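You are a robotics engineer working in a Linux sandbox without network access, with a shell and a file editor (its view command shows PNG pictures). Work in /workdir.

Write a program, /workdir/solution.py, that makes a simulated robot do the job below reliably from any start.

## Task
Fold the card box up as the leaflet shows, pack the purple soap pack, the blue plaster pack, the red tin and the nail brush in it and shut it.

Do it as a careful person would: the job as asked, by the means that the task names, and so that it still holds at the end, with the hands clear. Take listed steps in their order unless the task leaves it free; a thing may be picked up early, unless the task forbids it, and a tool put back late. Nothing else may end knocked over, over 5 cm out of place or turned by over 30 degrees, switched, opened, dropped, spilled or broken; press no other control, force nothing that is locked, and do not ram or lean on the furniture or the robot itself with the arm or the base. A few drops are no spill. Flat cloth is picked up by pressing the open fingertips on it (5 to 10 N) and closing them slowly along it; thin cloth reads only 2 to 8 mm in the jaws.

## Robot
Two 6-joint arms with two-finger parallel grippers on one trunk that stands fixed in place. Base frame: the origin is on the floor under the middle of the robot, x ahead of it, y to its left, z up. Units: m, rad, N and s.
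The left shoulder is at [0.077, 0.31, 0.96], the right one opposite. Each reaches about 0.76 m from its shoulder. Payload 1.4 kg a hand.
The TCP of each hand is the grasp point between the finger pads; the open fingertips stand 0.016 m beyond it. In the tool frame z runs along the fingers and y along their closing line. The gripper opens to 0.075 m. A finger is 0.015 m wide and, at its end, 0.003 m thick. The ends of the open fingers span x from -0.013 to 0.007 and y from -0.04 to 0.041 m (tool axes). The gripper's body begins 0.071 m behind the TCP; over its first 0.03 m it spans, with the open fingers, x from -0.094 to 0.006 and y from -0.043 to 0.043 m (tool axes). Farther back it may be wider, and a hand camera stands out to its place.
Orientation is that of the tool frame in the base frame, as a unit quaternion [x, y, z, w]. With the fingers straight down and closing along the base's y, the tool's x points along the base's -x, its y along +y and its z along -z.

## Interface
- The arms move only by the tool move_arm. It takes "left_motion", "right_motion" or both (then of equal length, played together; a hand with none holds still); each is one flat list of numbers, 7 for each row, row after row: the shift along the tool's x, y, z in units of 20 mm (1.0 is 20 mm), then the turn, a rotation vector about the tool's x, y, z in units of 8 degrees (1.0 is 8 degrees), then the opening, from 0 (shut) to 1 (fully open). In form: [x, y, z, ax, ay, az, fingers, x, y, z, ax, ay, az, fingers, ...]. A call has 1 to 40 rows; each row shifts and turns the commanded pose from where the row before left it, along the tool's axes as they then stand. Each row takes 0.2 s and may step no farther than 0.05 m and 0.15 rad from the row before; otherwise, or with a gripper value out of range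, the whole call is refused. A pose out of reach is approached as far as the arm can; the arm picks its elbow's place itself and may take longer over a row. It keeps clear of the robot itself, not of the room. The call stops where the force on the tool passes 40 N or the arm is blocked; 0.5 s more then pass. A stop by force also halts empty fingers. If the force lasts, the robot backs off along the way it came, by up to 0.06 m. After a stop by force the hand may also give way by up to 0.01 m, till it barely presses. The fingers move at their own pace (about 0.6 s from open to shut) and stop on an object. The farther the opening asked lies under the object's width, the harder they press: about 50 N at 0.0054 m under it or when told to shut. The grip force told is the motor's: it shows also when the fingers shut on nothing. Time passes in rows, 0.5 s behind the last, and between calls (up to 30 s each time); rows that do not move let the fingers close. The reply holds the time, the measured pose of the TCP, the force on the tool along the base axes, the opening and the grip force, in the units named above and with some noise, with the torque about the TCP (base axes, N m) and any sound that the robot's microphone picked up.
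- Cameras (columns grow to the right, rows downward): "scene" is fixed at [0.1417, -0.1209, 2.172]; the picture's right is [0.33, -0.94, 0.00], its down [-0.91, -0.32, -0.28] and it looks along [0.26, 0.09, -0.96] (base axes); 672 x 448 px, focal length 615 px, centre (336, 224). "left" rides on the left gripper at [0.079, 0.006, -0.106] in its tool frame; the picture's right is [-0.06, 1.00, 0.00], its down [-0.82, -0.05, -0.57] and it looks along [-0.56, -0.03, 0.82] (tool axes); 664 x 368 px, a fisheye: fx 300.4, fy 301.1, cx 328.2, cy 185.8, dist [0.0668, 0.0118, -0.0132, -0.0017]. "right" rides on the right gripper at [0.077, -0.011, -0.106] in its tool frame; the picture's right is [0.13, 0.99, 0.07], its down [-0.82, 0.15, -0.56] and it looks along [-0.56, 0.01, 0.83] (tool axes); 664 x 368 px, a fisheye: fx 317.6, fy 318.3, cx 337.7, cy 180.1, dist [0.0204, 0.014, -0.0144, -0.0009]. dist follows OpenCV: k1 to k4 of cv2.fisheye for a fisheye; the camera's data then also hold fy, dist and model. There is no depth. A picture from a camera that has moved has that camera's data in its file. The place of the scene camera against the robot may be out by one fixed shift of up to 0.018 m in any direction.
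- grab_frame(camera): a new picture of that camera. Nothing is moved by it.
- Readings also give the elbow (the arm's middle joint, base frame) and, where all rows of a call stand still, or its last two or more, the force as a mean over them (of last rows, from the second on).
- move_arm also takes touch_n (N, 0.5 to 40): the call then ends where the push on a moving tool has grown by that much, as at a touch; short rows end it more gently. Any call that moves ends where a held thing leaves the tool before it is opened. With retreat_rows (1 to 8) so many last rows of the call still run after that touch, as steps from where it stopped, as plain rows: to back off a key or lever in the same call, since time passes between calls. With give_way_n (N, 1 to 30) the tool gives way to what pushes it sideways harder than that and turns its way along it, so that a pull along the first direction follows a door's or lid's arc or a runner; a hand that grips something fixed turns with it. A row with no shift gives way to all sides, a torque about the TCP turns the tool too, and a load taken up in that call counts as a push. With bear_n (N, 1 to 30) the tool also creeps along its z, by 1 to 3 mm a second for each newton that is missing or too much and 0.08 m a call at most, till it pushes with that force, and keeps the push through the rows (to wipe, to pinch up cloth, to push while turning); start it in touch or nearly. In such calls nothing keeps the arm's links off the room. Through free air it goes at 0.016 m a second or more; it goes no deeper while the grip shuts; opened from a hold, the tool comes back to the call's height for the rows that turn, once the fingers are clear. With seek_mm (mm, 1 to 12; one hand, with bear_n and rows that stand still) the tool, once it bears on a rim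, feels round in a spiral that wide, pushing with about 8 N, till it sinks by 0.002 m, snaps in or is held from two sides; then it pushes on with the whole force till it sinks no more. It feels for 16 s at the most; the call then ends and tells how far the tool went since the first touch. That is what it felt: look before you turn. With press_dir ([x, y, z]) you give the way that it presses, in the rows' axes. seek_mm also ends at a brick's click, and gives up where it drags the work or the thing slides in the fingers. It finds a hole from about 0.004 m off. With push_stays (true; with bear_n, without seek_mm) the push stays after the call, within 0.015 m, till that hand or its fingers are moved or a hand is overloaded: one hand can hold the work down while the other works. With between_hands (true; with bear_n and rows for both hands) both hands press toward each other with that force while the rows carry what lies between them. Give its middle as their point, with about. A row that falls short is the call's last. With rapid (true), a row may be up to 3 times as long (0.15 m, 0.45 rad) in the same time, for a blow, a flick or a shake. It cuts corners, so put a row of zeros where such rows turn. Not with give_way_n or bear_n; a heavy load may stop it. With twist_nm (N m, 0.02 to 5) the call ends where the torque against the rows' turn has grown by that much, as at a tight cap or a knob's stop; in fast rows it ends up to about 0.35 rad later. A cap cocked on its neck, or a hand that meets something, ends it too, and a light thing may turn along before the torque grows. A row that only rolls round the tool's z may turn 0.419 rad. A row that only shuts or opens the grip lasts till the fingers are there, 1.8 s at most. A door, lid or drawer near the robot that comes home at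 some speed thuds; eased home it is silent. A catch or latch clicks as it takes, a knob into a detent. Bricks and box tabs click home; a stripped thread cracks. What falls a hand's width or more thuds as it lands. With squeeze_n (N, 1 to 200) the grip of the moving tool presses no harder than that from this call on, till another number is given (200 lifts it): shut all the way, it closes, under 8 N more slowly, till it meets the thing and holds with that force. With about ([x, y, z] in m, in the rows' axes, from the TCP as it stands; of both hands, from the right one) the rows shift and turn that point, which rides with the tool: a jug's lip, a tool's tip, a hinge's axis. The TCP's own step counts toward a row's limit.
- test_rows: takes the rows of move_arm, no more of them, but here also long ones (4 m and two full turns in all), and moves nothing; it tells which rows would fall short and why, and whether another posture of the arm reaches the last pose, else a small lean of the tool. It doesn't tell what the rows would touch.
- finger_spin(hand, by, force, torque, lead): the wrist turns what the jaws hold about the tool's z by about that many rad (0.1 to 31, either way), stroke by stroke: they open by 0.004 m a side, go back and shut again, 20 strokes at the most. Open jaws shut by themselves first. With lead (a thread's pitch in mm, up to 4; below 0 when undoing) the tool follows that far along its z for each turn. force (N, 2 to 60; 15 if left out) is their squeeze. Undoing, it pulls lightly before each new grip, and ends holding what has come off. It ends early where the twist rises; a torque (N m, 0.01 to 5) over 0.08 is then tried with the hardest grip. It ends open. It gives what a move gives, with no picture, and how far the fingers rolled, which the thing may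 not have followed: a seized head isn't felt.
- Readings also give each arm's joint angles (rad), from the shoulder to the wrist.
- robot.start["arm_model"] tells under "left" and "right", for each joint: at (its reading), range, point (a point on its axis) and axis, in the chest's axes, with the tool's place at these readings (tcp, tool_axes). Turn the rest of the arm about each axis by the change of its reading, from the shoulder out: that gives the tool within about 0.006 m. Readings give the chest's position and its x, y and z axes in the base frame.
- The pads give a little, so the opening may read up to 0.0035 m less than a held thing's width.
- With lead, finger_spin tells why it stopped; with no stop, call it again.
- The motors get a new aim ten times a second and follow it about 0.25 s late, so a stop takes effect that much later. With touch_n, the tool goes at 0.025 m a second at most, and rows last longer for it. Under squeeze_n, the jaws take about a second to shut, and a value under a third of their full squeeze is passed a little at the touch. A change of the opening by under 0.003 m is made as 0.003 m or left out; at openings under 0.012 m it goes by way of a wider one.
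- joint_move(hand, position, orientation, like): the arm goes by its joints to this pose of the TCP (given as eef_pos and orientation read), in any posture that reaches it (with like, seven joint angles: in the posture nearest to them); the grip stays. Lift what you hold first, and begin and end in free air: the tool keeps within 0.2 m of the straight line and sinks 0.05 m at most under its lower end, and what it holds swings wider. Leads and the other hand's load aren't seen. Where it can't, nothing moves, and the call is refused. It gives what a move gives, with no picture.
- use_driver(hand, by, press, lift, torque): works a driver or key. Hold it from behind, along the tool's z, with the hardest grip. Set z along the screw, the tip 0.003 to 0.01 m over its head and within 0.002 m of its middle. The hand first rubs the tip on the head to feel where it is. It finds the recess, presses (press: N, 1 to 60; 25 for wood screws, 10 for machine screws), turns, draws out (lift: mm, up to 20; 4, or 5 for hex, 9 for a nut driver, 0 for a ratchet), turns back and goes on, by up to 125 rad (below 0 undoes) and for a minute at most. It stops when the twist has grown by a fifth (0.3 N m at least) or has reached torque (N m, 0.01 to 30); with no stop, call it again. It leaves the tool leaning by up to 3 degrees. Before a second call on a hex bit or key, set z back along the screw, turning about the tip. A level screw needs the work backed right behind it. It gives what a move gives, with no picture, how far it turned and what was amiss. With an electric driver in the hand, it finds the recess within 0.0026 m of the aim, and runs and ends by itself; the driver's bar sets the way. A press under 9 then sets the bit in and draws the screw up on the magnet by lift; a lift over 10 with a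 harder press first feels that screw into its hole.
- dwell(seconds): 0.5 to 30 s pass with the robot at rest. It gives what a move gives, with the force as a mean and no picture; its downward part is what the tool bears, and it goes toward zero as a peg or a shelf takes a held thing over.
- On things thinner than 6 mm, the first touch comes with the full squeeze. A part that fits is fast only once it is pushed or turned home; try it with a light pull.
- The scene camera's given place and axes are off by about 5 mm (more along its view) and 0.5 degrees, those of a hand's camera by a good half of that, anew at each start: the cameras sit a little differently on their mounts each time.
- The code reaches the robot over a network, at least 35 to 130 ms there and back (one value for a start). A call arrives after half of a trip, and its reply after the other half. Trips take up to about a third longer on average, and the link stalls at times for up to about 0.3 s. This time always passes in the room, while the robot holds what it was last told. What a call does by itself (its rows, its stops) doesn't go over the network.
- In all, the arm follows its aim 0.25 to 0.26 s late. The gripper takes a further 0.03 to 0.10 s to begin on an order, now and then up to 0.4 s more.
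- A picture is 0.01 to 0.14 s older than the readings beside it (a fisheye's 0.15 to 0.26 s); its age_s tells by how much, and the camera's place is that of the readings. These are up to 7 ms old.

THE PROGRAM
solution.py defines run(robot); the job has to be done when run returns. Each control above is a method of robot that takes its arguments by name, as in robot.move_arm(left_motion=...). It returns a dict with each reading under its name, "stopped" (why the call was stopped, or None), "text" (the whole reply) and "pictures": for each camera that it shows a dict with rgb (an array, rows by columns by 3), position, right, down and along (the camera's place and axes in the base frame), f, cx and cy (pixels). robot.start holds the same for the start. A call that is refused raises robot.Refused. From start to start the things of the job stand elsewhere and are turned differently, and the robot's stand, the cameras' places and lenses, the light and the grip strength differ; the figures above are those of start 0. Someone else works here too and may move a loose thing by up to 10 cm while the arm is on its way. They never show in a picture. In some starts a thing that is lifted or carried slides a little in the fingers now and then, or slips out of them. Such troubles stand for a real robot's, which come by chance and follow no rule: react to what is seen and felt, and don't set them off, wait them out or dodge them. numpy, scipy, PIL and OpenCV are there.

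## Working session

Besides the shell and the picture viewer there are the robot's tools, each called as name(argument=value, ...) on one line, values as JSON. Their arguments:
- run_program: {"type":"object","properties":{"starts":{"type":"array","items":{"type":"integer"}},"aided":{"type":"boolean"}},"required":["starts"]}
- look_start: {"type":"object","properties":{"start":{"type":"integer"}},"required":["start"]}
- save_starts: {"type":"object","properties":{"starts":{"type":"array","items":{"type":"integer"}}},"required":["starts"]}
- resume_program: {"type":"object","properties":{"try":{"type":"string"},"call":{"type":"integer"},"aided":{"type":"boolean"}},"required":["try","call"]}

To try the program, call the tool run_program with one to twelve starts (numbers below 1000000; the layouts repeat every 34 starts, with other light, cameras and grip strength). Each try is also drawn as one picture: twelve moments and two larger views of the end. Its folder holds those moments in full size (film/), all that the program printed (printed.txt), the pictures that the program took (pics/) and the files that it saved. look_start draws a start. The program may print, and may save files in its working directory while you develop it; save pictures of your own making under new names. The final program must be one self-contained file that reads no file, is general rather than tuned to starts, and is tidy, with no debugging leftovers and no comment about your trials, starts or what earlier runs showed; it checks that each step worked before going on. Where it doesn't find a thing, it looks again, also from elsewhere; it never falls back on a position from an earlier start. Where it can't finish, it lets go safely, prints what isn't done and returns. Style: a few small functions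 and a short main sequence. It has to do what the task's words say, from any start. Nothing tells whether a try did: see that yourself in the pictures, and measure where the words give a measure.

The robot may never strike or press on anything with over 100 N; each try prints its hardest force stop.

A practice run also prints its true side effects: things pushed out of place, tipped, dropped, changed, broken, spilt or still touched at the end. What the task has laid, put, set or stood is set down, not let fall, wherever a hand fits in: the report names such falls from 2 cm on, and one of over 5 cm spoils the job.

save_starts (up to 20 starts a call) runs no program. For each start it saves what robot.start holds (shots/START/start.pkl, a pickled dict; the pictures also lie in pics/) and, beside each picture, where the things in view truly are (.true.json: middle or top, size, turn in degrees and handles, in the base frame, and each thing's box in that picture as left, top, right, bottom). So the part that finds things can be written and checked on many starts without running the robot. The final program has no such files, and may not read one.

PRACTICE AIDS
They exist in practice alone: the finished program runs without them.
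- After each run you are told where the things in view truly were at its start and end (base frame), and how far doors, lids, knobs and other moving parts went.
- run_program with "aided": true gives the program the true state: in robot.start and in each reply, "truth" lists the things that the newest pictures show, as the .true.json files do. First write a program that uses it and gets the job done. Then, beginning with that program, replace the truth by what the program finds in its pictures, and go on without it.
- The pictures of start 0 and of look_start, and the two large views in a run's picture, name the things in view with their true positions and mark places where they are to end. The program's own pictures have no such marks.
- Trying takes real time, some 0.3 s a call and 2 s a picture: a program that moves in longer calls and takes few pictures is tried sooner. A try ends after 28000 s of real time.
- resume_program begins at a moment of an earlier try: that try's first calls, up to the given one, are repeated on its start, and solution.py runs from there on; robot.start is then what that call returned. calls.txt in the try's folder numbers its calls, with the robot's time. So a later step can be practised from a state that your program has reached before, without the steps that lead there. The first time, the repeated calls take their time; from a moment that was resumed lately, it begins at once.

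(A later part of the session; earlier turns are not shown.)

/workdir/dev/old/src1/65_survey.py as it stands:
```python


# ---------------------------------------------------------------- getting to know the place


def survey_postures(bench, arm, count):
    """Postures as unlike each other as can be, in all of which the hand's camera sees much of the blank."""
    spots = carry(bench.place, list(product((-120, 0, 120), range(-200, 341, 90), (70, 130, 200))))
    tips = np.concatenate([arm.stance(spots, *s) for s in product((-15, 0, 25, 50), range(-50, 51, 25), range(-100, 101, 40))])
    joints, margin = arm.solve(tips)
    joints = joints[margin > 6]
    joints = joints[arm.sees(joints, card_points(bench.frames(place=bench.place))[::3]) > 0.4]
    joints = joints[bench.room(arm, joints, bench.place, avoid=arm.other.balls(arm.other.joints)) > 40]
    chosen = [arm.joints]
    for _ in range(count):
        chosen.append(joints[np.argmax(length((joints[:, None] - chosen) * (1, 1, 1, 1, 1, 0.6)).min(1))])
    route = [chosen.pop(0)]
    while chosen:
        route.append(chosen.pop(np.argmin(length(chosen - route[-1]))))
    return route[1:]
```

View /workdir/v/m.png

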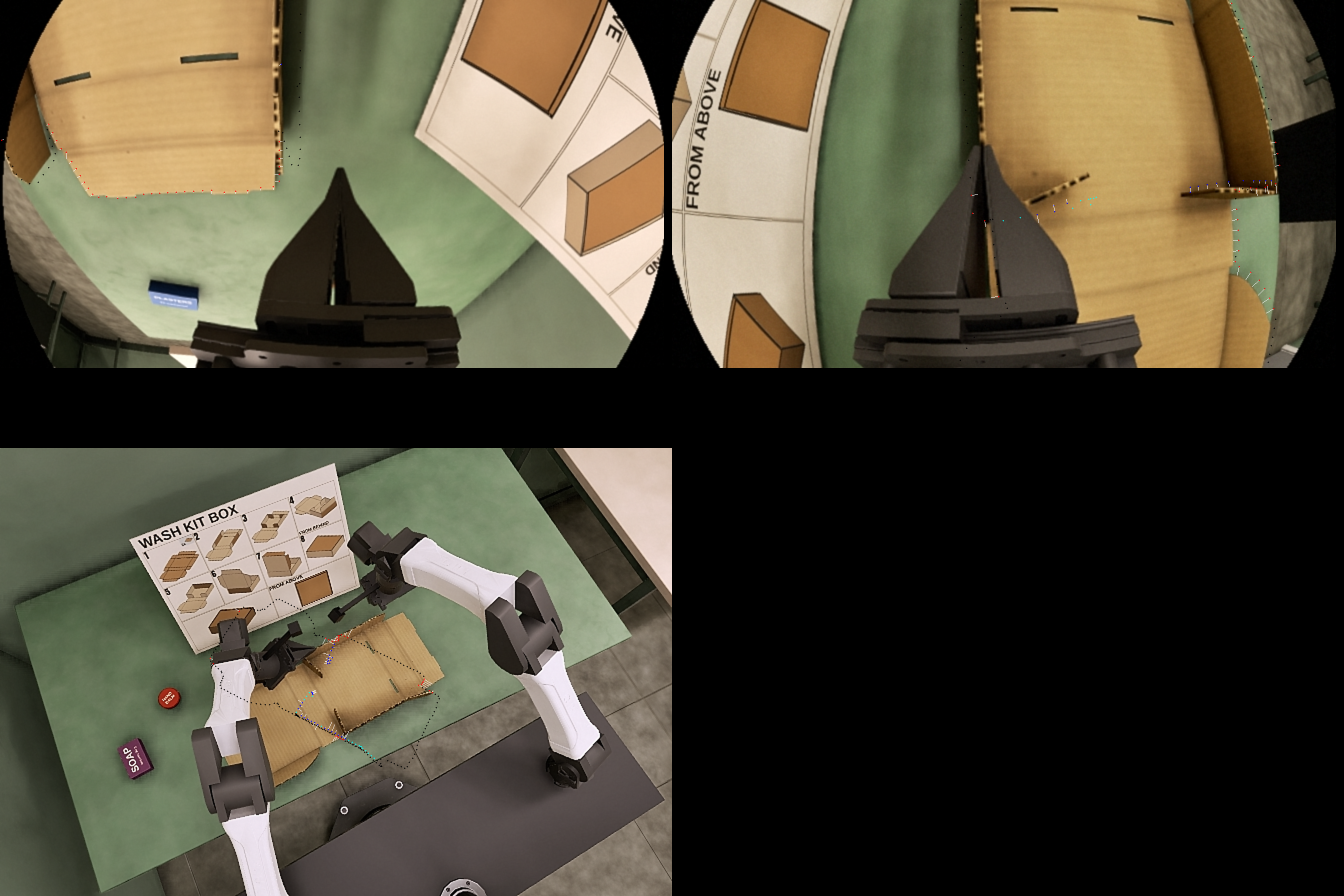

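```bash
cd /workdir/dev; wc -l src/*; cat src/40_sight.py
```

```text
  140 src/10_kin.py
   84 src/20_card.py
  192 src/30_arm.py
  191 src/40_sight.py
   81 src/45_items.py
   50 src/47_table.py
  213 src/60_bench.py
  106 src/65_survey.py
  131 src/70_handle.py
  230 src/72_fold.py
  108 src/75_pack.py
   73 src/78_shut.py
   73 src/79_main.py
 1672 total


# ---------------------------------------------------------------- pictures

GREEN, WARM, BRIGHT, RED = range(4)  # the layers of a view


def edge_marks(gap=8):
    """Points along all panels' outlines, with the panel's number and the direction that leads off it."""
    marks = []
    for number, outline in enumerate(OUTLINE.values()):
        for a, b in zip(outline, np.roll(outline, 1, axis=0)):
            out, count = unit(np.cross(b - a, Z)), int(length(b - a) / gap)
            out *= np.sign(out @ (a - outline.mean(0)))
            marks += [(number, a + (b - a) * (k + 0.5) / count, out) for k in range(count)]
    return map(np.array, zip(*marks))


MARK_PANEL, MARK_POINT, MARK_OUT = edge_marks()
SLABS = np.array([(outline.min(0) - HALF * Z, outline.max(0) + HALF * Z) for outline in OUTLINE.values()])


def each(frames, points, weight=1):
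    """Every point (weight 1) or direction (weight 0) carried by its own frame."""
    return np.einsum("nij,nj->ni", frames[:, :3, :3], points) + weight * frames[:, :3, 3]


def first_hit(eye, points, frames, margin=0):
    """How far the rays from the eye through these points go till they meet each panel."""
    back = inverse(frames)
    start, rays = carry(back, eye)[:, None], unit(points - eye) @ np.swapaxes(back[:, :3, :3], 1, 2) + 1e-9
    low, high = (SLABS[:, :1] - margin - start) / rays, (SLABS[:, 1:] + margin - start) / rays
    enter, leave = np.minimum(low, high).max(-1), np.maximum(low, high).min(-1)
    return np.where((enter < leave) & (enter > 0), enter, np.inf)


class View:
    """A picture, as colour ratios that don't depend on the light, and the pose of its camera."""

    def __init__(self, picture):
        self.lens, self.pose = picture, np.eye(4)
        self.pose[:3] = np.c_[picture["right"], picture["down"], picture["along"], 1000 * np.array(picture["position"])]
        rgb = cv2.GaussianBlur(picture["rgb"].astype(np.float32), (0, 0), 0.7)
        r, g, b = np.moveaxis(np.log(rgb + 8), -1, 0)
        self.layers = np.dstack([2 * g - r - b, r - b, g, rgb[..., 0] - rgb[..., 1]])

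    def pixels(self, points, pose=None):
        x, y, z = np.moveaxis(carry(inverse(self.pose if pose is None else pose), points), -1, 0)
        lens, scale = self.lens, 1 / np.maximum(z, 1)
        if "dist" in lens:
            off = np.hypot(x, y) + 1e-9
            angle = np.minimum(np.arctan2(off, z), 1.4)
            scale = angle * np.polyval([*lens["dist"][::-1], 1], angle**2) / off
        return np.stack([lens["cx"] + lens["f"] * scale * x, lens["cy"] + lens.get("fy", lens["f"]) * scale * y], axis=-1) - 0.5

    def at(self, pixels):
        """The layers at these pixels (a table of them); not a number outside the picture."""
        return cv2.remap(self.layers, pixels.astype(np.float32), None, cv2.INTER_LINEAR, borderValue=(np.nan,) * 4)

    def edges(self, pose, frames):
        """The card's edges in sight: panel, point on it, point in the room, the way off the edge, and whether card lies behind."""
        frame, eye = frames[MARK_PANEL], pose[:3, 3]
        out, ray = each(frame, MARK_OUT, 0), each(frame, MARK_POINT) - eye
        across = unit(np.cross(np.cross(out, frame[:, :3, 2]), ray))
        across *= np.sign((across * out).sum(-1))[:, None]
        local = MARK_POINT + np.where((across * frame[:, :3, 2]).sum(-1) > 0, HALF, frame[:, 2, 2] - HALF)[:, None] * Z
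        points = each(frame, local)
        hits = first_hit(eye, points + across * (1 + 2 * length(ray) / self.lens["f"])[:, None], frames)
        hits[MARK_PANEL, np.arange(len(points))] = np.inf
        behind, inner = frames[hits.argmin(0)], np.isfinite(hits.min(0))
        apart = abs(((points - behind[:, :3, 3]) * behind[:, :3, 2]).sum(-1)) > 8
        seen = ~inner | apart & (hits.min(0) > length(ray))
        return MARK_PANEL[seen], local[seen], points[seen], across[seen], inner[seen]

    def match(self, pose, frames, reach):
        """Seek each edge within reach (mm). Gives how well they agree, and a function that tells the misses (pixels) of another state."""
        panel, local, points, across, inner = self.edges(pose, frames)
        middle = self.pixels(points, pose)
        normal = self.pixels(points + across, pose) - middle
        pitch, normal = np.maximum(length(normal) * reach / 10, 0.8), unit(normal)
        line = self.at(middle[:, None] + (pitch[:, None] * np.arange(-13, 14))[..., None] * normal[:, None])
        change = np.nan_to_num(line[:, 6:] - line[:, :-6])
        to_table = np.minimum(change[..., GREEN] / 0.15, -change[..., WARM] / 0.25)
        on_card = (np.minimum(line[:, 6:], line[:, :-6])[..., RED] > 6) & (abs(change[..., WARM]) < 0.3)
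        strength = np.where(inner[:, None], abs(change[..., BRIGHT]) / 0.2 * on_card, to_table)
        slope = np.nan_to_num(np.where(inner[:, None], np.diff(line[..., BRIGHT]), np.minimum(np.diff(line[..., RED]), 0))) ** 2
        spot = np.argmax(np.minimum(strength, 2) * (1 - np.linspace(-0.7, 0.7, 21) ** 2), axis=1)[:, None]
        near = spot + np.arange(6)
        weights = np.take_along_axis(slope, near, 1) + 1e-9
        offset = pitch * (np.average(near, 1, weights) - 12.5)
        trust = np.clip(2 * np.take_along_axis(strength, spot, 1)[:, 0] - 0.8, 0, 1)
        agreement = trust * np.exp(-(offset / (2.5 * pitch)) ** 2)
        use, weight = trust > 0, trust * np.where(inner, 0.4, 1)

        def misses(pose, frames):
            moved = self.pixels(each(frames[panel[use]], local[use]), pose) - middle[use]
            miss = (moved * normal[use]).sum(-1) - offset[use]
            return weight[use] * miss / np.hypot(1.5 * pitch[use], miss)

        misses.dev = dict(panel=panel, local=local, middle=middle, normal=normal, offset=offset, trust=trust, inner=inner, points=points)
        return agreement, misses


def stacked(place, angles):
    return np.array(list(panel_frames(place, angles).values()))


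def agreement(views, place, angles, reach=4):
    frames = stacked(place, angles)
    return sum(view.match(view.pose, frames, reach)[0].sum() for view in views)


def adjust(views, model, spread, reaches):
    """The values (expected within spread) for which model(values), camera poses and panel frames, best fits the views; their covariance."""
    values = np.zeros(len(spread))
    for reach in reaches:
        poses, frames = model(values * spread)
        matches = [view.match(pose, frames, reach)[1] for view, pose in zip(views, poses)]

        def misses(values):
            poses, frames = model(values * spread)
            return np.concatenate([2 * match(pose, frames) for match, pose in zip(matches, poses)] + [values])

        fit = least_squares(misses, values, max_nfev=5)
        values = fit.x
    return values * spread, inverse(fit.jac.T @ fit.jac) * np.outer(spread, spread)


def search(probes, place, spans, steps, contrast):
    """The place, within spans of x, y and turn from this one, where the probes (a view, points inside, points outside) show most contrast."""

    def score(places):
        pairs = [[view.at(view.pixels(carry(places, points))) for points in pair] for view, *pair in probes if len(pair[0])]
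        return sum(np.clip(np.nan_to_num(contrast(a - b)), -0.3, 1).mean(-1) for a, b in pairs)

    spans, steps = np.array(spans, float), np.array(steps, float)
    for _ in range(3):
        dx, dy, yaw = np.array(list(product(*(np.arange(-span, span + 1e-3, gap) for span, gap in zip(spans, steps))))).T
        places = shift(dx, dy) @ place @ turn(Z, yaw)
        scores = np.concatenate([score(part) for part in np.array_split(places, len(places) // 1000 + 1)])
        place, spans, steps = places[np.argmax(scores)], np.minimum(spans, 1.5 * steps), steps / 2
    return place


def seek_card(views, place, angles, spans, gap):
    """A rough search for the blank, folded by these angles."""
    probes = []
    for view in views:
        *_, points, across, inner = view.edges(inverse(place) @ view.pose, stacked(np.eye(4), angles))
        probes.append((view, *((points + way * gap * across)[~inner][::3] for way in (-0.7, 0.7))))
    return search(probes, place, spans, (gap, gap, 0.3 * gap), lambda d: np.minimum(-d[..., GREEN] / 0.15, d[..., WARM] / 0.25))


def align(view, place):
    """From one view of the flat blank near this place: how many edge points agree, the camera's pose against the blank, its covariance."""
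    pose, flat = inverse(place) @ view.pose, stacked(np.eye(4), {})
    values, doubt = adjust([view], lambda v: ([pose @ nudge(v[:3], v[3:])], flat), np.repeat((20.0, 4), 3), (30, 16, 8, 4, 2))
    pose = pose @ nudge(values[:3], values[3:])
    return view.match(pose, flat, 2)[0].sum(), pose, doubt


def refine(views, place, angles):
    """Fit place and angles to the views, of which all but the first may be a little off. Gives the agreement, too."""
    loose = [name for name in angles if max(abs(angles[name]), angles.get(PARENT.get(name), 0) - 10) > 2]

    def state(v):
        return shift(*v[:3]) @ place @ turn(Z, v[3]), angles | {name: angles[name] + more for name, more in zip(loose, v[4:])}

    def model(v):
        return [view.pose @ nudge(*off) for view, off in zip(views, v[4 + len(loose):].reshape(-1, 2, 3))], stacked(*state(v))

    slips = [(0.3, 0.15)] + [(1.5, 0.15)] * (len(views) - 1)
    values, _ = adjust(views, model, np.r_[8, 8, 1, 3, [4] * len(loose), np.repeat(slips, 3)], (12, 6, 3))
    poses, frames = model(values)
    return sum(view.match(pose, frames, 3)[0].sum() for view, pose in zip(views, poses)), *state(values)


def track(views, place, angles, changed):
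    """The blank's place and angles, from where they are expected or, if it fits better, from wherever the blank has got to."""
    fits = []
    for start in (place, seek_card(views, place, angles, (132, 132, 54), 12)):
        if fits and length(stacked(start, angles)[:, :3, 3] - stacked(*fits[0][1:])[:, :3, 3]).max() < 10:
            break
        fit = refine(views, start, angles)
        for name in changed:
            _, at, now = fit
            best = max([now[name], *range(0, 130, 4)], key=lambda angle: agreement(views, at, now | {name: angle}) + 3 * (angle == now[name]))
            if best != now[name]:
                fit = refine(views, at, now | {name: best})
        fits.append(fit)
    return max(fits, key=lambda fit: fit[0])[1:]
```

```bash
cd /workdir/dev; cat src/65_survey.py; cat off.py; cat aid.py
```

```text
# ---------------------------------------------------------------- getting to know the place

SURE = 60  # edge points of the flat blank that have to agree in a view


def find_flat(bench):
    """Find the flat blank and the table round it, from both hands drawn up and the scene camera."""
    for lean in (0, 15, 30):
        for arm in bench.arms:
            arm.move(*(step(tip, JAW) for tip in arm.tip(np.linspace(arm.goal, TUCKED - lean * np.eye(6)[3], 16))), pace=45)
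        for arm in bench.arms:
            arm.regain()
        bench.robot.dwell(seconds=0.5)
        views = [bench.snap(owner) for owner in (None, *bench.arms)]
        fits = [align(view, seek_card([view], bench.place, {}, (180, 280, 180), 20)) for view in views]
        best = np.argmax([fit[0] for fit in fits])
        if fits[best][0] > 1.5 * SURE:
            break
    else:
        raise Trouble("the blank isn't in sight")
    fits = [align(view, seek_card([view], level(views[best].pose @ inverse(fits[best][1])), {}, (60, 60, 12), 20)) for view in views]
    good = [(view, pose) for view, (count, pose, _) in zip(views, fits) if count > SURE]
    bench.place = level(np.mean([view.pose @ inverse(pose) for view, pose in good], axis=0))
    for view, pose in good:
        view.pose = bench.place @ pose
    bench.scene, bench.table = views[0].pose, Table([view for view, _ in good], bench.place[2, 3] - HALF)


def level(frame):
    return shift(*frame[:3, 3]) @ turn(Z, atan(frame[1, 0], frame[0, 0]))


def survey_postures(bench, arm, count):
    """Postures as unlike each other as can be, in all of which the hand's camera sees much of the blank."""
    spots = carry(bench.place, list(product((-120, 0, 120), range(-200, 341, 90), (80, 140, 200))))
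    tips = np.concatenate([arm.stance(spots, *s) for s in product((-15, 0, 20, 45), (-45, -20, 0, 20, 45), range(-100, 101, 40))])
    joints, margin = arm.solve(tips)
    joints = joints[margin > 6]
    joints = joints[arm.sees(joints, card_points(bench.frames(place=bench.place))[::3]) > 0.55]
    joints = joints[bench.room(arm, joints, bench.place, avoid=arm.other.balls(arm.other.joints)) > 40]
    chosen = [arm.joints]
    for _ in range(count):
        chosen.append(joints[np.argmax(length((joints[:, None] - chosen) * (1, 1, 1, 1, 1, 0.6)).min(1))])
    route = [chosen.pop(0)]
    while chosen:
        route.append(chosen.pop(np.argmin(length(chosen - route[-1]))))
    return route


def calibrate(bench, arm):
    """Learn the arm's errors from how the flat blank looks in many postures."""
    shots, errors, spread = [], np.zeros(18), np.repeat((3, 3, 20, 1, 4, 0.3), 3)

    def misses(errors):
        arm.correct(errors * spread)
        gaps = [(weight, inverse(bench.place @ pose) @ arm.camera(view)) for view, pose, weight in shots]
        return np.concatenate([weight @ np.r_[gap[:3, 3], turn_of(gap)] for weight, gap in gaps] + [errors])

    for joints in survey_postures(bench, arm, 12):
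        bench.travel(arm, arm.tip(joints), JAW)
        bench.robot.dwell(seconds=0.5)
        view = bench.snap(arm)
        starts = bench.place, seek_card([view], bench.place, {}, (60, 60, 12), 20)
        count, pose, doubt = max((align(view, start) for start in starts), key=lambda fit: fit[0])
        if count > SURE:
            shots.append((view, pose, np.linalg.cholesky(inverse(doubt + np.diag(np.repeat((0.5, 0.1), 3) ** 2))).T))
            errors = least_squares(misses, errors, loss="soft_l1", max_nfev=12).x
            arm.correct(errors * spread)
    bench.park(arm)
    return len(shots) > 8 and np.percentile(abs(misses(errors)), 90) < 4


def survey(bench):
    """Find the blank and calibrate both arms on it; start again if it is moved meanwhile."""
    for _ in range(3):
        find_flat(bench)
        with suppress(Trouble, bench.robot.Refused):
            bench.park()
            if all(calibrate(bench, arm) for arm in bench.arms) and all(agreement([bench.snap(arm)], bench.place, {}) > SURE for arm in bench.arms):
                return
        bench.withdraw()
    raise Trouble("the hands' cameras don't agree on the blank")


def find_items(bench, items):
    """Look for these items from above, from more places if that doesn't show them all."""
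    points = ground((500, 0, bench.table.edge[2, 3] + TALL / 2), (350, 750), 4)
    free = card_distance(points, bench.frames(place=bench.place)) > 10
    free &= (bench.table.distance(points) > 10) & (carry(inverse(bench.table.edge), points)[..., 0] > 0)
    views = [bench.snap(None)]
    for bearings, lean in (((-25, 15), 0), ((-10, 25), 25), ((-45, 0), 15)):
        for arm in bench.arms:
            for bearing in bearings:
                bench.travel(arm, arm.tip(TUCKED + (bearing * SIDE[arm.side], 0, 0, -lean, 0, 0)), JAW)
                bench.robot.dwell(seconds=0.5)
                views.append(bench.snap(arm))
            bench.park(arm)
        bench.table.find_ends(views)
        items = [item for item in items if not (item.seek(views, points, free) and item.measure(views, stacked(bench.place, bench.angles)))]
        if not items:
            return
    for item in items:
        item.place = None
    raise Trouble(f"the {items[0].name} isn't in sight")
"""offline helpers: loads src + pictures"""
import glob,json,pickle,sys,time,os
for f in sorted(glob.glob('/workdir/dev/src/[1-7]*.py')): exec(compile(open(f).read(),f,'exec'))
np.set_printoptions(suppress=True,precision=1,linewidth=220)
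def pic(f):
    d=json.load(open(f[:-4]+'.json'));d=d.get('camera',d) if isinstance(d.get('camera'),dict) else d
    d={k:np.array(v) if isinstance(v,list) else v for k,v in d.items()};d['rgb']=cv2.imread(f)[...,::-1].copy();return d
def shot(n):
    s=pickle.load(open(f'/workdir/shots/{n}/start.pkl','rb'))
    return s,{t['name']:t for f in glob.glob(f'/workdir/shots/{n}/pics/*.true.json') for t in json.load(open(f))['things']}
def yaw(p): return atan(p[1,0],p[0,0])
def wrap(a): return (a+180)%360-180
def draw(view,pose,frames,reach=3,k=2):
    im=cv2.resize(view.lens['rgb'][...,::-1],None,fx=k,fy=k,interpolation=cv2.INTER_CUBIC);d=view.match(pose,frames,reach)[1].dev
    for m,n,o,t,i in zip(d['middle'],d['normal'],d['offset'],d['trust'],d['inner']):
        P=lambda u:tuple(int(v) for v in np.clip((u+.5)*k,-9999,9999))
        if t>0: cv2.line(im,P(m),P(m+n*o),(255,255,255),1)
        cv2.circle(im,P(m),1,((255,0,0) if i else (0,0,255)) if t>0 else ((255,255,0) if i else (0,0,0)),-1)
    return im
def sheet(ims,cols=2,scale=1):
    h=max(i.shape[0] for i in ims);w=max(i.shape[1] for i in ims);M=np.zeros((h*-(-len(ims)//cols),w*cols,3),np.uint8)
    for k,i in enumerate(ims): M[k//cols*h:k//cols*h+i.shape[0],k%cols*w:k%cols*w+i.shape[1]]=i
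    cv2.imwrite('/workdir/v/m.png',cv2.resize(M,None,fx=scale,fy=scale,interpolation=cv2.INTER_AREA))
def replay(d):
    """the calls of a run, with their pictures"""
    L=pickle.load(open(d+'/log.pkl','rb'));F=sorted(glob.glob(d+'/pics/*.png'),key=lambda f:int(os.path.basename(f).split('_')[0]))
    S=[f for f in F if '/000_' in f];F=[f for f in F if f not in S]
    for f in S*('scene' in L[0]['r']['pictures'] and 'left' in L[0]['r']['pictures']): L[0]['r']['pictures'][f[:-4].split('_')[-1]]['rgb']=cv2.imread(f)[...,::-1].copy()
    for l,f in zip([l for l in L if l['name']=='grab_frame'][::-1],F[::-1]): l['r']['pictures'][l['kw']['camera']]['rgb']=cv2.imread(f)[...,::-1].copy();l['file']=f
    return L
def bench_of(n):
    from types import SimpleNamespace as NS
    s,T=shot(n);b=Bench(NS(start=s));t=T['card box'];b.place=shift(*1000*np.array(t['centre']))@turn(Z,t['yaw'])
    b.table=Table.__new__(Table);b.table.leaflet,b.table.edge=pickle.load(open(f'/workdir/shots/{n}/table.pkl','rb'))
    for it,nm in zip(b.items,('purple soap pack','blue plaster pack','red tin','nail brush')):
        t=T.get(nm)
        if t: it.place,it.size=shift(*1000*np.array(t['centre'][:2]),1000*t['foot_top_z'][0])@turn(Z,t['yaw']),1000*np.array(t['size'][:2])
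    if n==1: b.table.edge=shift(255,0,b.table.edge[2,3])@turn(Z,-9)
    b.table.ends=pickle.load(open(f'/workdir/shots/{n}/ends.pkl','rb'))
    return b
class Replay:
    class Refused(Exception): pass
    def __init__(s,L,k=0): s.L,s.k,s.start=L,k,L[k]['r']
    def __getattr__(s,n):
        def f(**kw):
            s.k+=1;assert s.L[s.k]['name']==n,(s.k,n);return s.L[s.k]['r']
        return f
def restored(d,call,L=None):
    L=L or replay(d);SN=pickle.load(open(d+'/state.pkl','rb'))[0];S=pickle.loads(SN[call]);k=call-(min(SN) if 'RESUMED' in open(d+'/printed.txt').read(200) else 0)
    r=Replay(L,k);r.start=next(l['r'] for l in L[k::-1] if 'left_width' in l['r']);b=Bench(r);b.place,b.angles,b.scene=S['place'],S['angles'],S['scene'];b.table=Table.__new__(Table);vars(b.table).update(S['table']);vars(b).update(S['extra'])
    for o,x in zip(b.items+b.arms,S['items']+S['arms']): vars(o).update(x)
    return b,S
def looks(d):
    d=glob.glob(f'/workdir/runs/{d}*')[0] if d[0]!='/' else d;L=replay(d);out=pickle.load(open(d+'/state.pkl','rb'))[1];S=pickle.loads(next(iter(pickle.load(open(d+'/state.pkl','rb'))[0].values()))) if out else 0
    for l in out:
        l['pics']=[x['r']['pictures'][x['kw']['camera']] for x in L[l['call']-2:l['call']+1]];l['run']=d.split('/')[-1];l['z']=S['table']['edge'][2,3]+HALF
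    return out
def views_of(l):
    V=[View(p) for p in l['pics']]
    for v,p in zip(V,l['poses']): v.pose=p
    return V

# ======== dev layer
import pickle,sys,base64,traceback,time
class Tap:
    def __init__(s,robot): s._r=robot;s.start=robot.start;s.Refused=robot.Refused;s.log=[dict(name='start',kw={},r=s._strip(robot.start))];s.truth={};s.age={};s._t(robot.start)
    def _strip(s,r): return {k:({c:{a:b for a,b in p.items() if a!='rgb'} for c,p in v.items()} if k=='pictures' else v) for k,v in r.items()}
    def _t(s,r):
        s.fresh=r.get('truth',[]);s.time=r.get('time_s') or s.__dict__.get('time',0)
        for t in s.fresh: n=t['name'].replace('card box ','');s.truth[n]=t;s.age[n]=len(s.log)
    def __getattr__(s,n):
        def f(**kw):
            r=getattr(s._r,n)(**kw);s.log.append(dict(name=n,kw=kw,r=s._strip(r)));s._t(r)
            if n!='grab_frame':
              for l in r['text'].split('\n'):
                if l and not l.startswith(('left_','right_','chest','time_s','stops so far','left joints allow','right joints allow')): print(f'   >> #{NO()}',l[:160])
            return r
        return f
np.set_printoptions(suppress=True,precision=1,linewidth=220)
TN={'front':'front wall','rim':'wall top','inner':'inner wall','back':'back wall','lid':'lid','flap':'lid flap'}
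for s,n in((1,'right'),(-1,'left')): TN.update({('side',s):n+' side',('wing',s):n+' lid wing',('ear',s,1):n+' back ear',('ear',s,-1):n+' front ear'})
IN={'soap pack':'purple soap pack','plaster pack':'blue plaster pack','tin':'red tin','nail brush':'nail brush'}
def SH(n): return n[:2] if isinstance(n,str) else n.name[:4] if isinstance(n,Item) else n[0][0]+''.join('+-'[v<0] for v in n[1:]) if isinstance(n,tuple) else str(n)
def NO(): return len(TAP.log)-1+CALL0
def I(v): return ','.join(str(int(round(x))) for x in v)
def YAW(p): return atan(p[1,0],p[0,0])
def PL(p): return f'{I(p[:2,3])}/{YAW(p):.0f}'
def true_angles(): return {k:TAP.truth[v]['now'] for k,v in TN.items() if v in TAP.truth}
def box_true():
    t=TAP.truth['card box'];now={k:v for k,v in TAP.truth.items() if TAP.age[k]>=len(TAP.log)-3}
    P={'left side':(-96.6,0),'right side':(96.6,0),'front wall':(0,-81.6),'back wall':(0,81.6)}
    a=np.array([(0,0)]+[P[k] for k in P if k in now]);c=1000*np.array([t['centre']]+[now[k]['pivot'] for k in P if k in now]);w=np.r_[.01,np.ones(len(a)-1)][:,None]
    x=least_squares(lambda x:np.r_[(w*(carry(shift(x[0],x[1])@turn(Z,x[2]),np.c_[a,0*a[:,0]])-c)[:,:2]).ravel(),x[2]-t['yaw']],[*c[0,:2],t['yaw']]).x
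    return shift(x[0],x[1],BENCH.place[2,3])@turn(Z,x[2])
LAST={};QUIET=('travel','lift','find_flat','<listcomp>');CALL0=0;OFFSET=None;SNAPS={};LOOKS=[];STAGE=0;RESUME=None;STOP=99;CHEAT=1
def state(full=False):
    if 'card box' not in TAP.truth: return f'#{NO()}'
    t=TAP.truth['card box'];now=dict(box=f"{I(1000*np.array(t['centre'][:2]))}/{t['yaw']:.0f}"+(f"t{t['tilt']}" if t['tilt'] else ''),**{SH(k):int(round(v)) for k,v in true_angles().items()})
    for k,v in IN.items():
        if v in TAP.truth and not full: t=TAP.truth[v];now[k[:4]]=f"{I(1000*np.array(t['centre']))}/{t['yaw']:.0f}"+(f"t{t['tilt']}" if t.get('tilt') else '')
    out=' '.join(f'{k}={v}' for k,v in now.items() if (v if full else LAST.get(k,0)!=v));LAST.update(now);return f'#{NO()} '+out
def WRAP(owner,name):
    def deco(f):
        g=getattr(owner,name) if owner else globals()[name]
        def h(*a,**k): return f(g,*a,**k)
        h.__name__=name
        setattr(owner,name,h) if owner else globals().__setitem__(name,h)
    return deco
def WHO():
    f=sys._getframe(1)
    while f.f_code.co_name in ('move','h','_','together','send','play','WHO'): f=f.f_back
    return f.f_code.co_name
@WRAP(None,'play')
def _(g,p,**k):
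    who=WHO()
    try: g(p,**k)
    finally:
        B=inverse(BENCH.place);st=state()
        if who not in QUIET or '=' in st:
            o=f"  {who} {st}"
            for a in p:
                T=B@a.pose;o+=f" |{a.side[0]} {I(T[:3,3])} e{I((T-B@a.target)[:3,3])} F{I(B[:3,:3]@a.push())} w{a.width:.1f}"
            print(o)
@WRAP(Bench,'choose')
def _(g,b,*a,**k):
    t=time.time();r=g(b,*a,**k);print(' chose',WHO(),r.arm.side[0],*map(SH,r.option),f'sc{r.score:.0f}','' if r.pin is None else 'pin '+I(r.pin[:3,3]),f'{time.time()-t:.0f}s');return r
@WRAP(None,'slide')
def _(g,b,p): print(' SLIDE',PL(b.place),'>',PL(p));g(b,p)
@WRAP(None,'set_aside')
def _(g,b,it,p): print(' ASIDE',SH(it),PL(it.place));g(b,it,p)
@WRAP(Bench,'look')
def _(g,b,arm,*ch):
    global OFFSET
    p0,a0=b.place,dict(b.angles);t=time.process_time();g(b,arm,*ch);T=true_angles();o='';tp=None
    if 'card box' in TAP.truth:
        if OFFSET is None: OFFSET=b.place@inverse(box_true())
        tp=OFFSET@box_true();d=inverse(tp)@b.place;T['tilt']=TAP.truth['card box']['tilt']
        bad=[f'{SH(k)}={b.angles[k]:.0f}({v:.0f})' for k,v in T.items() if abs(b.angles[k]-v)>3.5]
        o=('BAD ' if length(d[:2,3])>6 or any(abs(b.angles[k]-v)>8 for k,v in T.items()) else '')+f'err {I(d[:2,3])}/{YAW(d):.1f} '+' '.join(bad)
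    print(f' look {state()} moved {PL(inverse(p0)@b.place)} z{b.place[2,3]:.1f}',*(f'{SH(k)}~{b.angles[k]:.0f}' for k in ch if b.angles[k]),o,f'{time.process_time()-t:.0f}s')
    LOOKS.append(dict(call=len(TAP.log)-1,no=NO(),poses=[v.pose for v in b.views],p0=p0,a0=a0,changed=ch,p1=b.place,a1=dict(b.angles),T=T,tp=tp))
    if CHEAT: b.angles|={k:v for k,v in T.items() if abs(b.angles[k]-v)>8}
def snapshot(b):
    return dict(stage=STAGE,call=NO(),offset=OFFSET,place=b.place,angles=dict(b.angles),scene=b.scene,table=dict(vars(b.table)),truth=dict(TAP.truth),
        extra={k:v for k,v in vars(b).items() if k not in ('robot','arms','place','angles','scene','table','items','views')},
        items=[{k:v for k,v in vars(i).items() if k!='test'} for i in b.items],arms=[{k:v for k,v in vars(a).items() if k not in('robot','other','reply')} for a in b.arms])
@WRAP(None,'survey')
def _(g,b):
    global BENCH,CALL0,OFFSET;BENCH=b
    if not RESUME: g(b);print('SURVEY',state(),PL(b.place),'edge',PL(b.table.edge),'leaflet',PL(b.table.leaflet));return
    S=RESUME;CALL0,OFFSET=S['call'],S['offset'];b.place,b.angles,b.scene=S['place'],S['angles'],S['scene'];b.table=Table.__new__(Table);vars(b.table).update(S['table']);vars(b).update(S['extra'])
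    TAP.truth=S['truth']|TAP.truth;TAP.age=dict.fromkeys(S['truth'],-99)|TAP.age
    for o,d in zip(b.items+b.arms,S['items']+S['arms']): vars(o).update(d)
    for a in b.arms: a.read(TAP.start)
    print('RESUMED',state(True))
class Done(BaseException): pass
@WRAP(None,'until')
def _(g,b,done,task,stroke,*args):
    global STAGE;STAGE+=1
    if RESUME and STAGE<RESUME['stage']: return
    def d():
        r=done()
        if not r:
            SNAPS[NO()]=pickle.dumps(snapshot(b));print(f'STAGE {STAGE}',stroke.__name__,*map(SH,args),f't{TAP.time:.0f}',state(True))
            if STAGE>STOP: raise Done
        return r
    g(b,d,task,stroke,*args)
_run=run
def run(robot):
    global TAP
    TAP=Tap(robot)
    try: _run(TAP)
    except Done: pass
    except Exception: print('CRASH',[(f.name,f.lineno) for f in traceback.extract_tb(sys.exc_info()[2]) if f.name not in 'h_'][-5:],repr(sys.exc_info()[1])[:200])
    finally:
        print(f'END t{TAP.time:.0f}',state(True))
        pickle.dump(TAP.log,open('log.pkl','wb'));pickle.dump((SNAPS,LOOKS),open('state.pkl','wb'));print(' '*3000)
```

```bash
cd /workdir/dev; cat src/20_card.py src/60_bench.py
```

```text
# ---------------------------------------------------------------- the blank
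# Its frame: origin in the middle of the bottom, in the card's mid-plane, y toward the lid.

HALF = 1.5  # half the card's thickness
SIDES, WINGS = [("side", 1), ("side", -1)], [("wing", 1), ("wing", -1)]
EARS = [("ear", s, end) for end in (1, -1) for s in (1, -1)]


def mirrored(half):
    return half + [(-x, y) for x, y in half[::-1]]


def cut_pattern():
    """Each panel's parent, a point on its crease, its direction from there and its outline."""
    tabbed = [(37, -187.5), (38, -190.3), (69, -190.3), (70, -187.5), (91, -187.5), (93.5, -139.4)]
    cut = {
        "bottom": (None, (0, 0), X, mirrored([(96.6, -81.6), (96.6, 81.6)])),
        "front": ("bottom", (0, -81.6), -Y, mirrored([(97.8, -132.7), (97.8, -81.6)])),
        "rim": ("front", (0, -132.7), -Y, mirrored([(93.5, -139.4), (93.5, -132.7)])),
        "inner": ("rim", (0, -139.4), -Y, mirrored(tabbed)),
        "back": ("bottom", (0, 81.6), Y, mirrored([(97.8, 81.6), (97.8, 132.5)])),
        "lid": ("back", (0, 132.5), Y, mirrored([(93, 132.5), (93, 285.6)])),
        "flap": ("lid", (0, 285.6), Y, mirrored([(87.3, 285.6), (75.7, 328.4)])),
    }
    side = np.array([(96.6, -78.3), (147.2, -78.3), (147.2, 78.3), (96.6, 78.3)])
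    ear = np.array([(99.5, 78.3), (145.3, 78.3), (145.3, 118.3), (134.8, 137.3), (99.5, 137.3)])
    wing = np.array([(92, 140), (103, 143), (113, 151), (125, 167), (134.9, 186.5), (134.9, 262.8), (92, 279)])
    for s in (1, -1):
        cut["side", s] = ("bottom", (96.6 * s, 0), s * X, side * (s, 1))
        cut["wing", s] = ("lid", (92 * s, 225), s * X, wing * (s, 1))
        for end in (1, -1):
            cut["ear", s, end] = (("side", s), (96.6 * s, 78.3 * end), end * Y, ear * (s, end))
    return cut


CUT = cut_pattern()
PARENT = {name: part[0] for name, part in CUT.items()}
FLAT = dict.fromkeys([*PARENT, "tilt"], 0.0)
# A crease's frame has x into its panel and z off the card's inner face.
CREASE = {name: shift(*at) @ turn(Z, atan(out[1], out[0])) for name, (_, at, out, _) in CUT.items()}
HINGE = {name: inverse(CREASE[parent]) @ CREASE[name] for name, parent in PARENT.items() if parent}
OUTLINE = {name: carry(inverse(CREASE[name]), np.pad(part[3], ((0, 0), (0, 1)))) for name, part in CUT.items()}
DEPTH = {name: outline[:, 0].max() for name, outline in OUTLINE.items()} | {"inner": 48.1}
GRID = {name: np.array([(x, y, 0) for x, y in product(*(np.linspace(a, b, int(b - a) // 20 + 2) for a, b in zip(o.min(0), o.max(0)[:2])))])
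        for name, o in OUTLINE.items()}


def rolled(name, angle):
    """The pose of the bottom when it is rolled up about this crease."""
    return CREASE[name] @ turn(Y, angle) @ inverse(CREASE[name])


def panel_frames(place, angles):
    """Each panel's frame, for a blank at this place folded by these angles. The bottom may lean on the lid by "tilt" or be held "tipped"."""
    frames = {"bottom": place @ angles.get("tipped", rolled("back", angles.get("tilt", 0)))}
    for name, bend in zip(HINGE, turn(-Y, [angles.get(name, 0) for name in HINGE])):
        frames[name] = frames[PARENT[name]] @ HINGE[name] @ bend
    return frames


def card_points(frames):
    """Points all over these panels."""
    return np.concatenate([carry(frame, GRID[name]) for name, frame in frames.items()])


def card_distance(points, frames):
    """How far each point is from the nearest of these panels."""
    gap = np.full(points.shape[:-1], np.inf)
    for name, frame in frames.items():
        local = carry(inverse(frame), points)
        gap = np.minimum(gap, length(local - np.clip(local, OUTLINE[name].min(0), OUTLINE[name].max(0))))
    return gap - HALF


def springs_to(angle):
    """Where a crease comes to rest after it was bent this far."""
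    return 0.635 * angle - 14


def strain(name, angle, rest):
    """The moment (N mm) that holds a crease at this angle."""
    return 0.72 * np.ptp(OUTLINE[name][:, 1]) * np.clip((angle - rest) / (0.5 * rest + 18), -1, 1)


# ---------------------------------------------------------------- the two arms at the table

TUCKED = np.array([0.0, 0, 5, -12, 0, 0])  # hand drawn in and up
PARKED = np.array([38.0, 0, 0, 0, -20, -80])  # from there, out of the way with the camera on the table's middle
PLATE = (180, np.inf, 895)  # front and top of what the arms stand on
SPAN = 620  # how far out to the sides the arms may go
STANCES = np.array(sorted(product((5, 20, 35, 50, 60), (-40, -20, 0, 20, 40), range(-105, 106, 35)),  # lean, sway and roll of a pinning hand
                          key=lambda stance: length(np.divide(stance, (20, 20, 100)))))
CLEAR, AMPLE = 5.0, 14.0  # mm of room (or thirds of a degree to a joint's end) that do, and that are plenty
Plan = namedtuple("Plan", "score arm option way pin")


class Bench:
    """The arms, and what is known of the blank and the table."""

    def __init__(self, robot):
        self.robot, self.arms = robot, [Arm(robot, side) for side in SIDE]
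        self.arms[0].other, self.arms[1].other = self.arms[::-1]
        self.place, self.angles = shift(420, -60, 740), dict(FLAT)
        self.table, self.scene, self.items, self.views = None, None, [Item(name) for name in KINDS], []

    def snap(self, arm):
        """A view from this arm's hand, or with None from the scene camera."""
        camera = arm.side if arm else "scene"
        view = View(self.robot.grab_frame(camera=camera)["pictures"][camera])
        if arm:
            view.joints, view.mount = arm.joints, inverse(link_frames(arm.side, arm.motors)[-1]) @ view.pose
            view.pose = arm.camera(view)
        elif self.scene is not None:
            view.pose = self.scene
        return view

    def look(self, arm, *changed):
        """Find the blank's place, as this hand has it, and its angles; those of the changed creases may be far from what is expected."""
        self.robot.dwell(seconds=0.5)
        self.views = [self.snap(owner) for owner in (arm, arm.other, None)]
        self.place, self.angles = track(self.views, self.place, self.angles, changed)

    def frames(self, state=None, place=np.eye(4)):
        return panel_frames(place, self.angles | (state or {}))

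    def lid_arm(self):
        return max(self.arms, key=lambda arm: SIDE[arm.side] * self.place[1, 1])

    def home(self):
        """Where most steps are easy: in the middle, with the lid turned a little toward the robot."""
        side = SIDE[self.lid_arm().side]
        return shift(420, -60 * side, self.place[2, 3]) @ turn(Z, 90 - 80 * side)

    def room(self, arm, joints, place, state=None, fingers=True, avoid=None):
        """The least room round the arm in these postures: to the table, the robot, the card and the balls to avoid."""
        count = len(RADIUS) - 3 * (not fingers)
        balls, radius = arm.balls(joints)[..., :count, :], RADIUS[:count]
        raised = {k: f for k, f in self.frames(state).items() if carry(f, OUTLINE[k])[:, 2].max() > 6}
        gaps = [card_distance(carry(inverse(place), balls), raised), self.table.distance(balls), SPAN - abs(balls[..., 1]),
                balls[..., 2] - place[2, 3] + 30 * (np.arange(count) >= len(RADIUS) - 3), length(np.maximum(balls - PLATE, 0)),
                length((balls - shoulder(arm.side))[..., :2]) - 70 + np.maximum(balls[..., 2] - 1060, 0),
                length((balls - shoulder(arm.other.side))[..., :2]) - 130]
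        if avoid is not None:
            gaps.append((length(balls[..., None, None, :] - avoid.reshape(-1, len(RADIUS), 3)) - RADIUS).min((-1, -2)) - 15)
        return (np.min(gaps, axis=0) - radius).min(-1)

    def rate(self, arm, ways, states, place, **checks):
        """The room that each way (poses in the blank's frame, one for each state of the card, further ones for the first) leaves this arm."""
        joints, margin = arm.solve(place @ ways)
        score = np.minimum(3 * margin.min(-1), AMPLE)
        for k, state in zip(range(ways.shape[1]), states + states[:1] * ways.shape[1]):
            ok = score > 0
            if ok.any():
                score[ok] = np.minimum(score[ok], self.room(arm, joints[ok, k], place, state, **checks))
        return score

    def find_pin(self, arm, spots, states, place, avoid=None):
        """The room and the pose for a hand that holds the blank at one of these spots: points to press on, or lists of poses; the first are best."""
        best = 0, None
        for spot in spots:
            if fingers := np.ndim(spot) == 1:
                spot = inverse(place) @ arm.stance(carry(place, (*spot, HALF)[:3]), *STANCES.T)
            tips = np.array(spot)[:, None]
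            if self.table.margin((place @ spot[0])[:3, 3]) > 12:
                score = np.minimum(self.rate(arm, np.repeat(tips, len(states), 1), states, place, fingers=fingers, avoid=avoid),
                                   self.rate(arm, shift(z=80 - spot[0][2, 3]) @ tips, [{}], place))
                k = np.argmax(score - np.linspace(0, 2, len(score)))
                if score[k] > best[0] + 1:
                    best = score[k], spot[k]
                if best[0] > AMPLE - 2:
                    break
        return best

    def choose(self, options, way, states, cost, arms=None, may_slide=True, on=(0, 0, 0), spots=()):
        """The best plan for a stroke, with the points "on" over the table and the other hand holding one of the spots, if any.
        Where nothing suits, the blank is first slid elsewhere."""
        options, arms = list(options), arms or self.arms
        ways, costs = np.array([way(*option) for option in options]), np.array([cost(*option) for option in options])

        def best(place):
            score = np.array([self.rate(arm, ways, states, place, fingers=False) for arm in arms])
            score = np.minimum(score, min(self.table.margin(carry(place, on)).min(), self.table.margin(place[:3, 3]) - 30 * may_slide))
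            order = np.argsort(costs - score + 10 * np.maximum(CLEAR - score, 0), axis=None)[:6 if spots else 1]
            plan = Plan(0, *[None] * 4)
            for a, k in zip(*np.unravel_index(order, score.shape)):
                arm, room, pin = arms[a], score[a, k], None
                if spots and room > plan.score + 2:
                    room, pin = self.find_pin(arm.other, spots, states, place, arm.balls(arm.solve(place @ ways[k])[0]))
                if min(room, score[a, k]) > plan.score + 2:
                    plan = Plan(min(room, score[a, k]), arm, options[k], ways[k], pin)
            return plan

        for _ in range(2 * may_slide):
            if best(self.place).score >= CLEAR:
                break
            slide(self, self.better_place(lambda place: best(place).score))
        plan = best(self.place)
        if not plan.score:
            raise Trouble("no hand gets there")
        return plan

    def better_place(self, score):
        """A place that the blank can be slid to, near home, with a good score."""
        dx, dy, yaw = np.array(list(product(range(-100, 101, 20), range(-180, 181, 30), range(-56, 57, 8)))).T
        places, card = shift(dx, dy) @ self.home() @ turn(Z, yaw), card_points(self.frames())[::3]
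        remote = sum(weight * length(carry(places, card) - carry(at, card)).mean(-1) for weight, at in ((2, self.home()), (1, self.place)))
        best = CLEAR, None
        for place in places[np.argsort(remote)]:
            if self.table.takes(card, between(self.place, place)):
                best = max(best, (score(place), place), key=lambda pair: pair[0])
                if best[0] > AMPLE - 2:
                    break
        if best[1] is None:
            raise Trouble("no place on the table suits")
        return best[1]

    def travel(self, arm, tip, jaw):
        """Go through free air, drawing the hand in as far as that takes."""
        start, end = arm.goal, arm.solve(tip)[0]
        best = None
        for tuck in (0, 0.2, 0.4, 0.7, 1):
            corners = [start, *(j + tuck * (TUCKED - j) * (0, 1, 1, 1, 1, 0) for j in (start, end)), end]
            path = np.concatenate([np.linspace(a, b, int(abs(b - a).max() / 5) + 2)[1:] for a, b in zip(corners, corners[1:])])
            room = self.room(arm, path, self.place, avoid=arm.other.balls(arm.other.joints))
            if best is None or room.min() > best[0] + 2:
                best = room.min(), path
            if room.min() >= min(25, room[0] - 1, room[-1] - 1):
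                break
        arm.move(*(step(pose, jaw) for pose in arm.tip(best[1])), pace=45)

    def park(self, *arms):
        for arm in arms or self.arms:
            rest = TUCKED + PARKED * SIDE[arm.side]
            if abs(arm.goal - rest).max() > 8:
                self.travel(arm, arm.tip(rest), arm.jaw)
            if arm.adrift:
                arm.regain()

    def approach(self, arm, tip, jaw):
        """Bring a hand to this pose over the blank, and see from there that the blank is still in its place."""
        place = self.place
        self.travel(arm, place @ tip, jaw)
        self.look(arm)
        if length(((self.place - place) @ tip)[:3, 3]) > 20:
            raise Trouble("the box has moved")

    def press(self, arm, pin, force=-12 * Z):
        """Bring the shut fingers down to this pose on the blank, and press with this force."""
        if pin is None:
            raise Trouble("no hand gets there")
        card = card_points(self.frames())
        height = card[length(card[:, :2] - pin[:2, 3]) < 25, 2].max(initial=50)
        self.approach(arm, shift(z=height + 30 - pin[2, 3]) @ pin, 2)
        tip = self.place @ pin
        arm.move(step(shift(z=12) @ tip, 2), pace=15)
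        arm.move(step(tip, 2), step(tip, 2, self.place[:3, :3] @ force), pace=6)

    def take(self, arm, tip, jaw):
        arm.move(step(tip, jaw), pace=12)
        arm.grip(0)
        if arm.width < 1:
            raise Trouble("the jaws missed the card")

    def clamp(self, arm, pin):
        self.approach(arm, shift(z=80 - pin[2, 3]) @ pin, 40)
        self.take(arm, self.place @ pin, 40)

    def begin(self, plan, jaw, hold=None):
        """Set the holding hand, if any, and bring the working hand to the last pose of its way, which is where it starts from."""
        if plan.pin is None:
            self.park(plan.arm.other)
        else:
            self.park(plan.arm)
            (hold or self.press)(plan.arm.other, plan.pin)
            self.angles["tilt"] = self.angles["back"] * (plan.pin[1, 3] > CREASE["back"][1, 3])
        self.approach(plan.arm, plan.way[-1], jaw)

    def end(self, plan, *changed):
        """Take both hands away and see what has come of a stroke."""
        self.park(plan.arm)
        if plan.pin is not None:
            plan.arm.other.lift()
        self.park()
        self.look(plan.arm, *changed)

    def withdraw(self):
        """Let go and take both hands away, from wherever they are."""
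        for arm in self.arms:
            if arm.pose[2, 3] < self.place[2, 3] + 250:
                with suppress(Trouble, self.robot.Refused):
                    arm.move(step(arm.pose, arm.jaw), step(arm.pose, min(arm.width + 20, JAW)), pace=8)
                    arm.move(step(shift(z=20) @ arm.target @ shift(z=-50), arm.jaw), pace=12)
        for arm in self.arms * 2:
            with suppress(Trouble, self.robot.Refused):
                self.park(arm)
```

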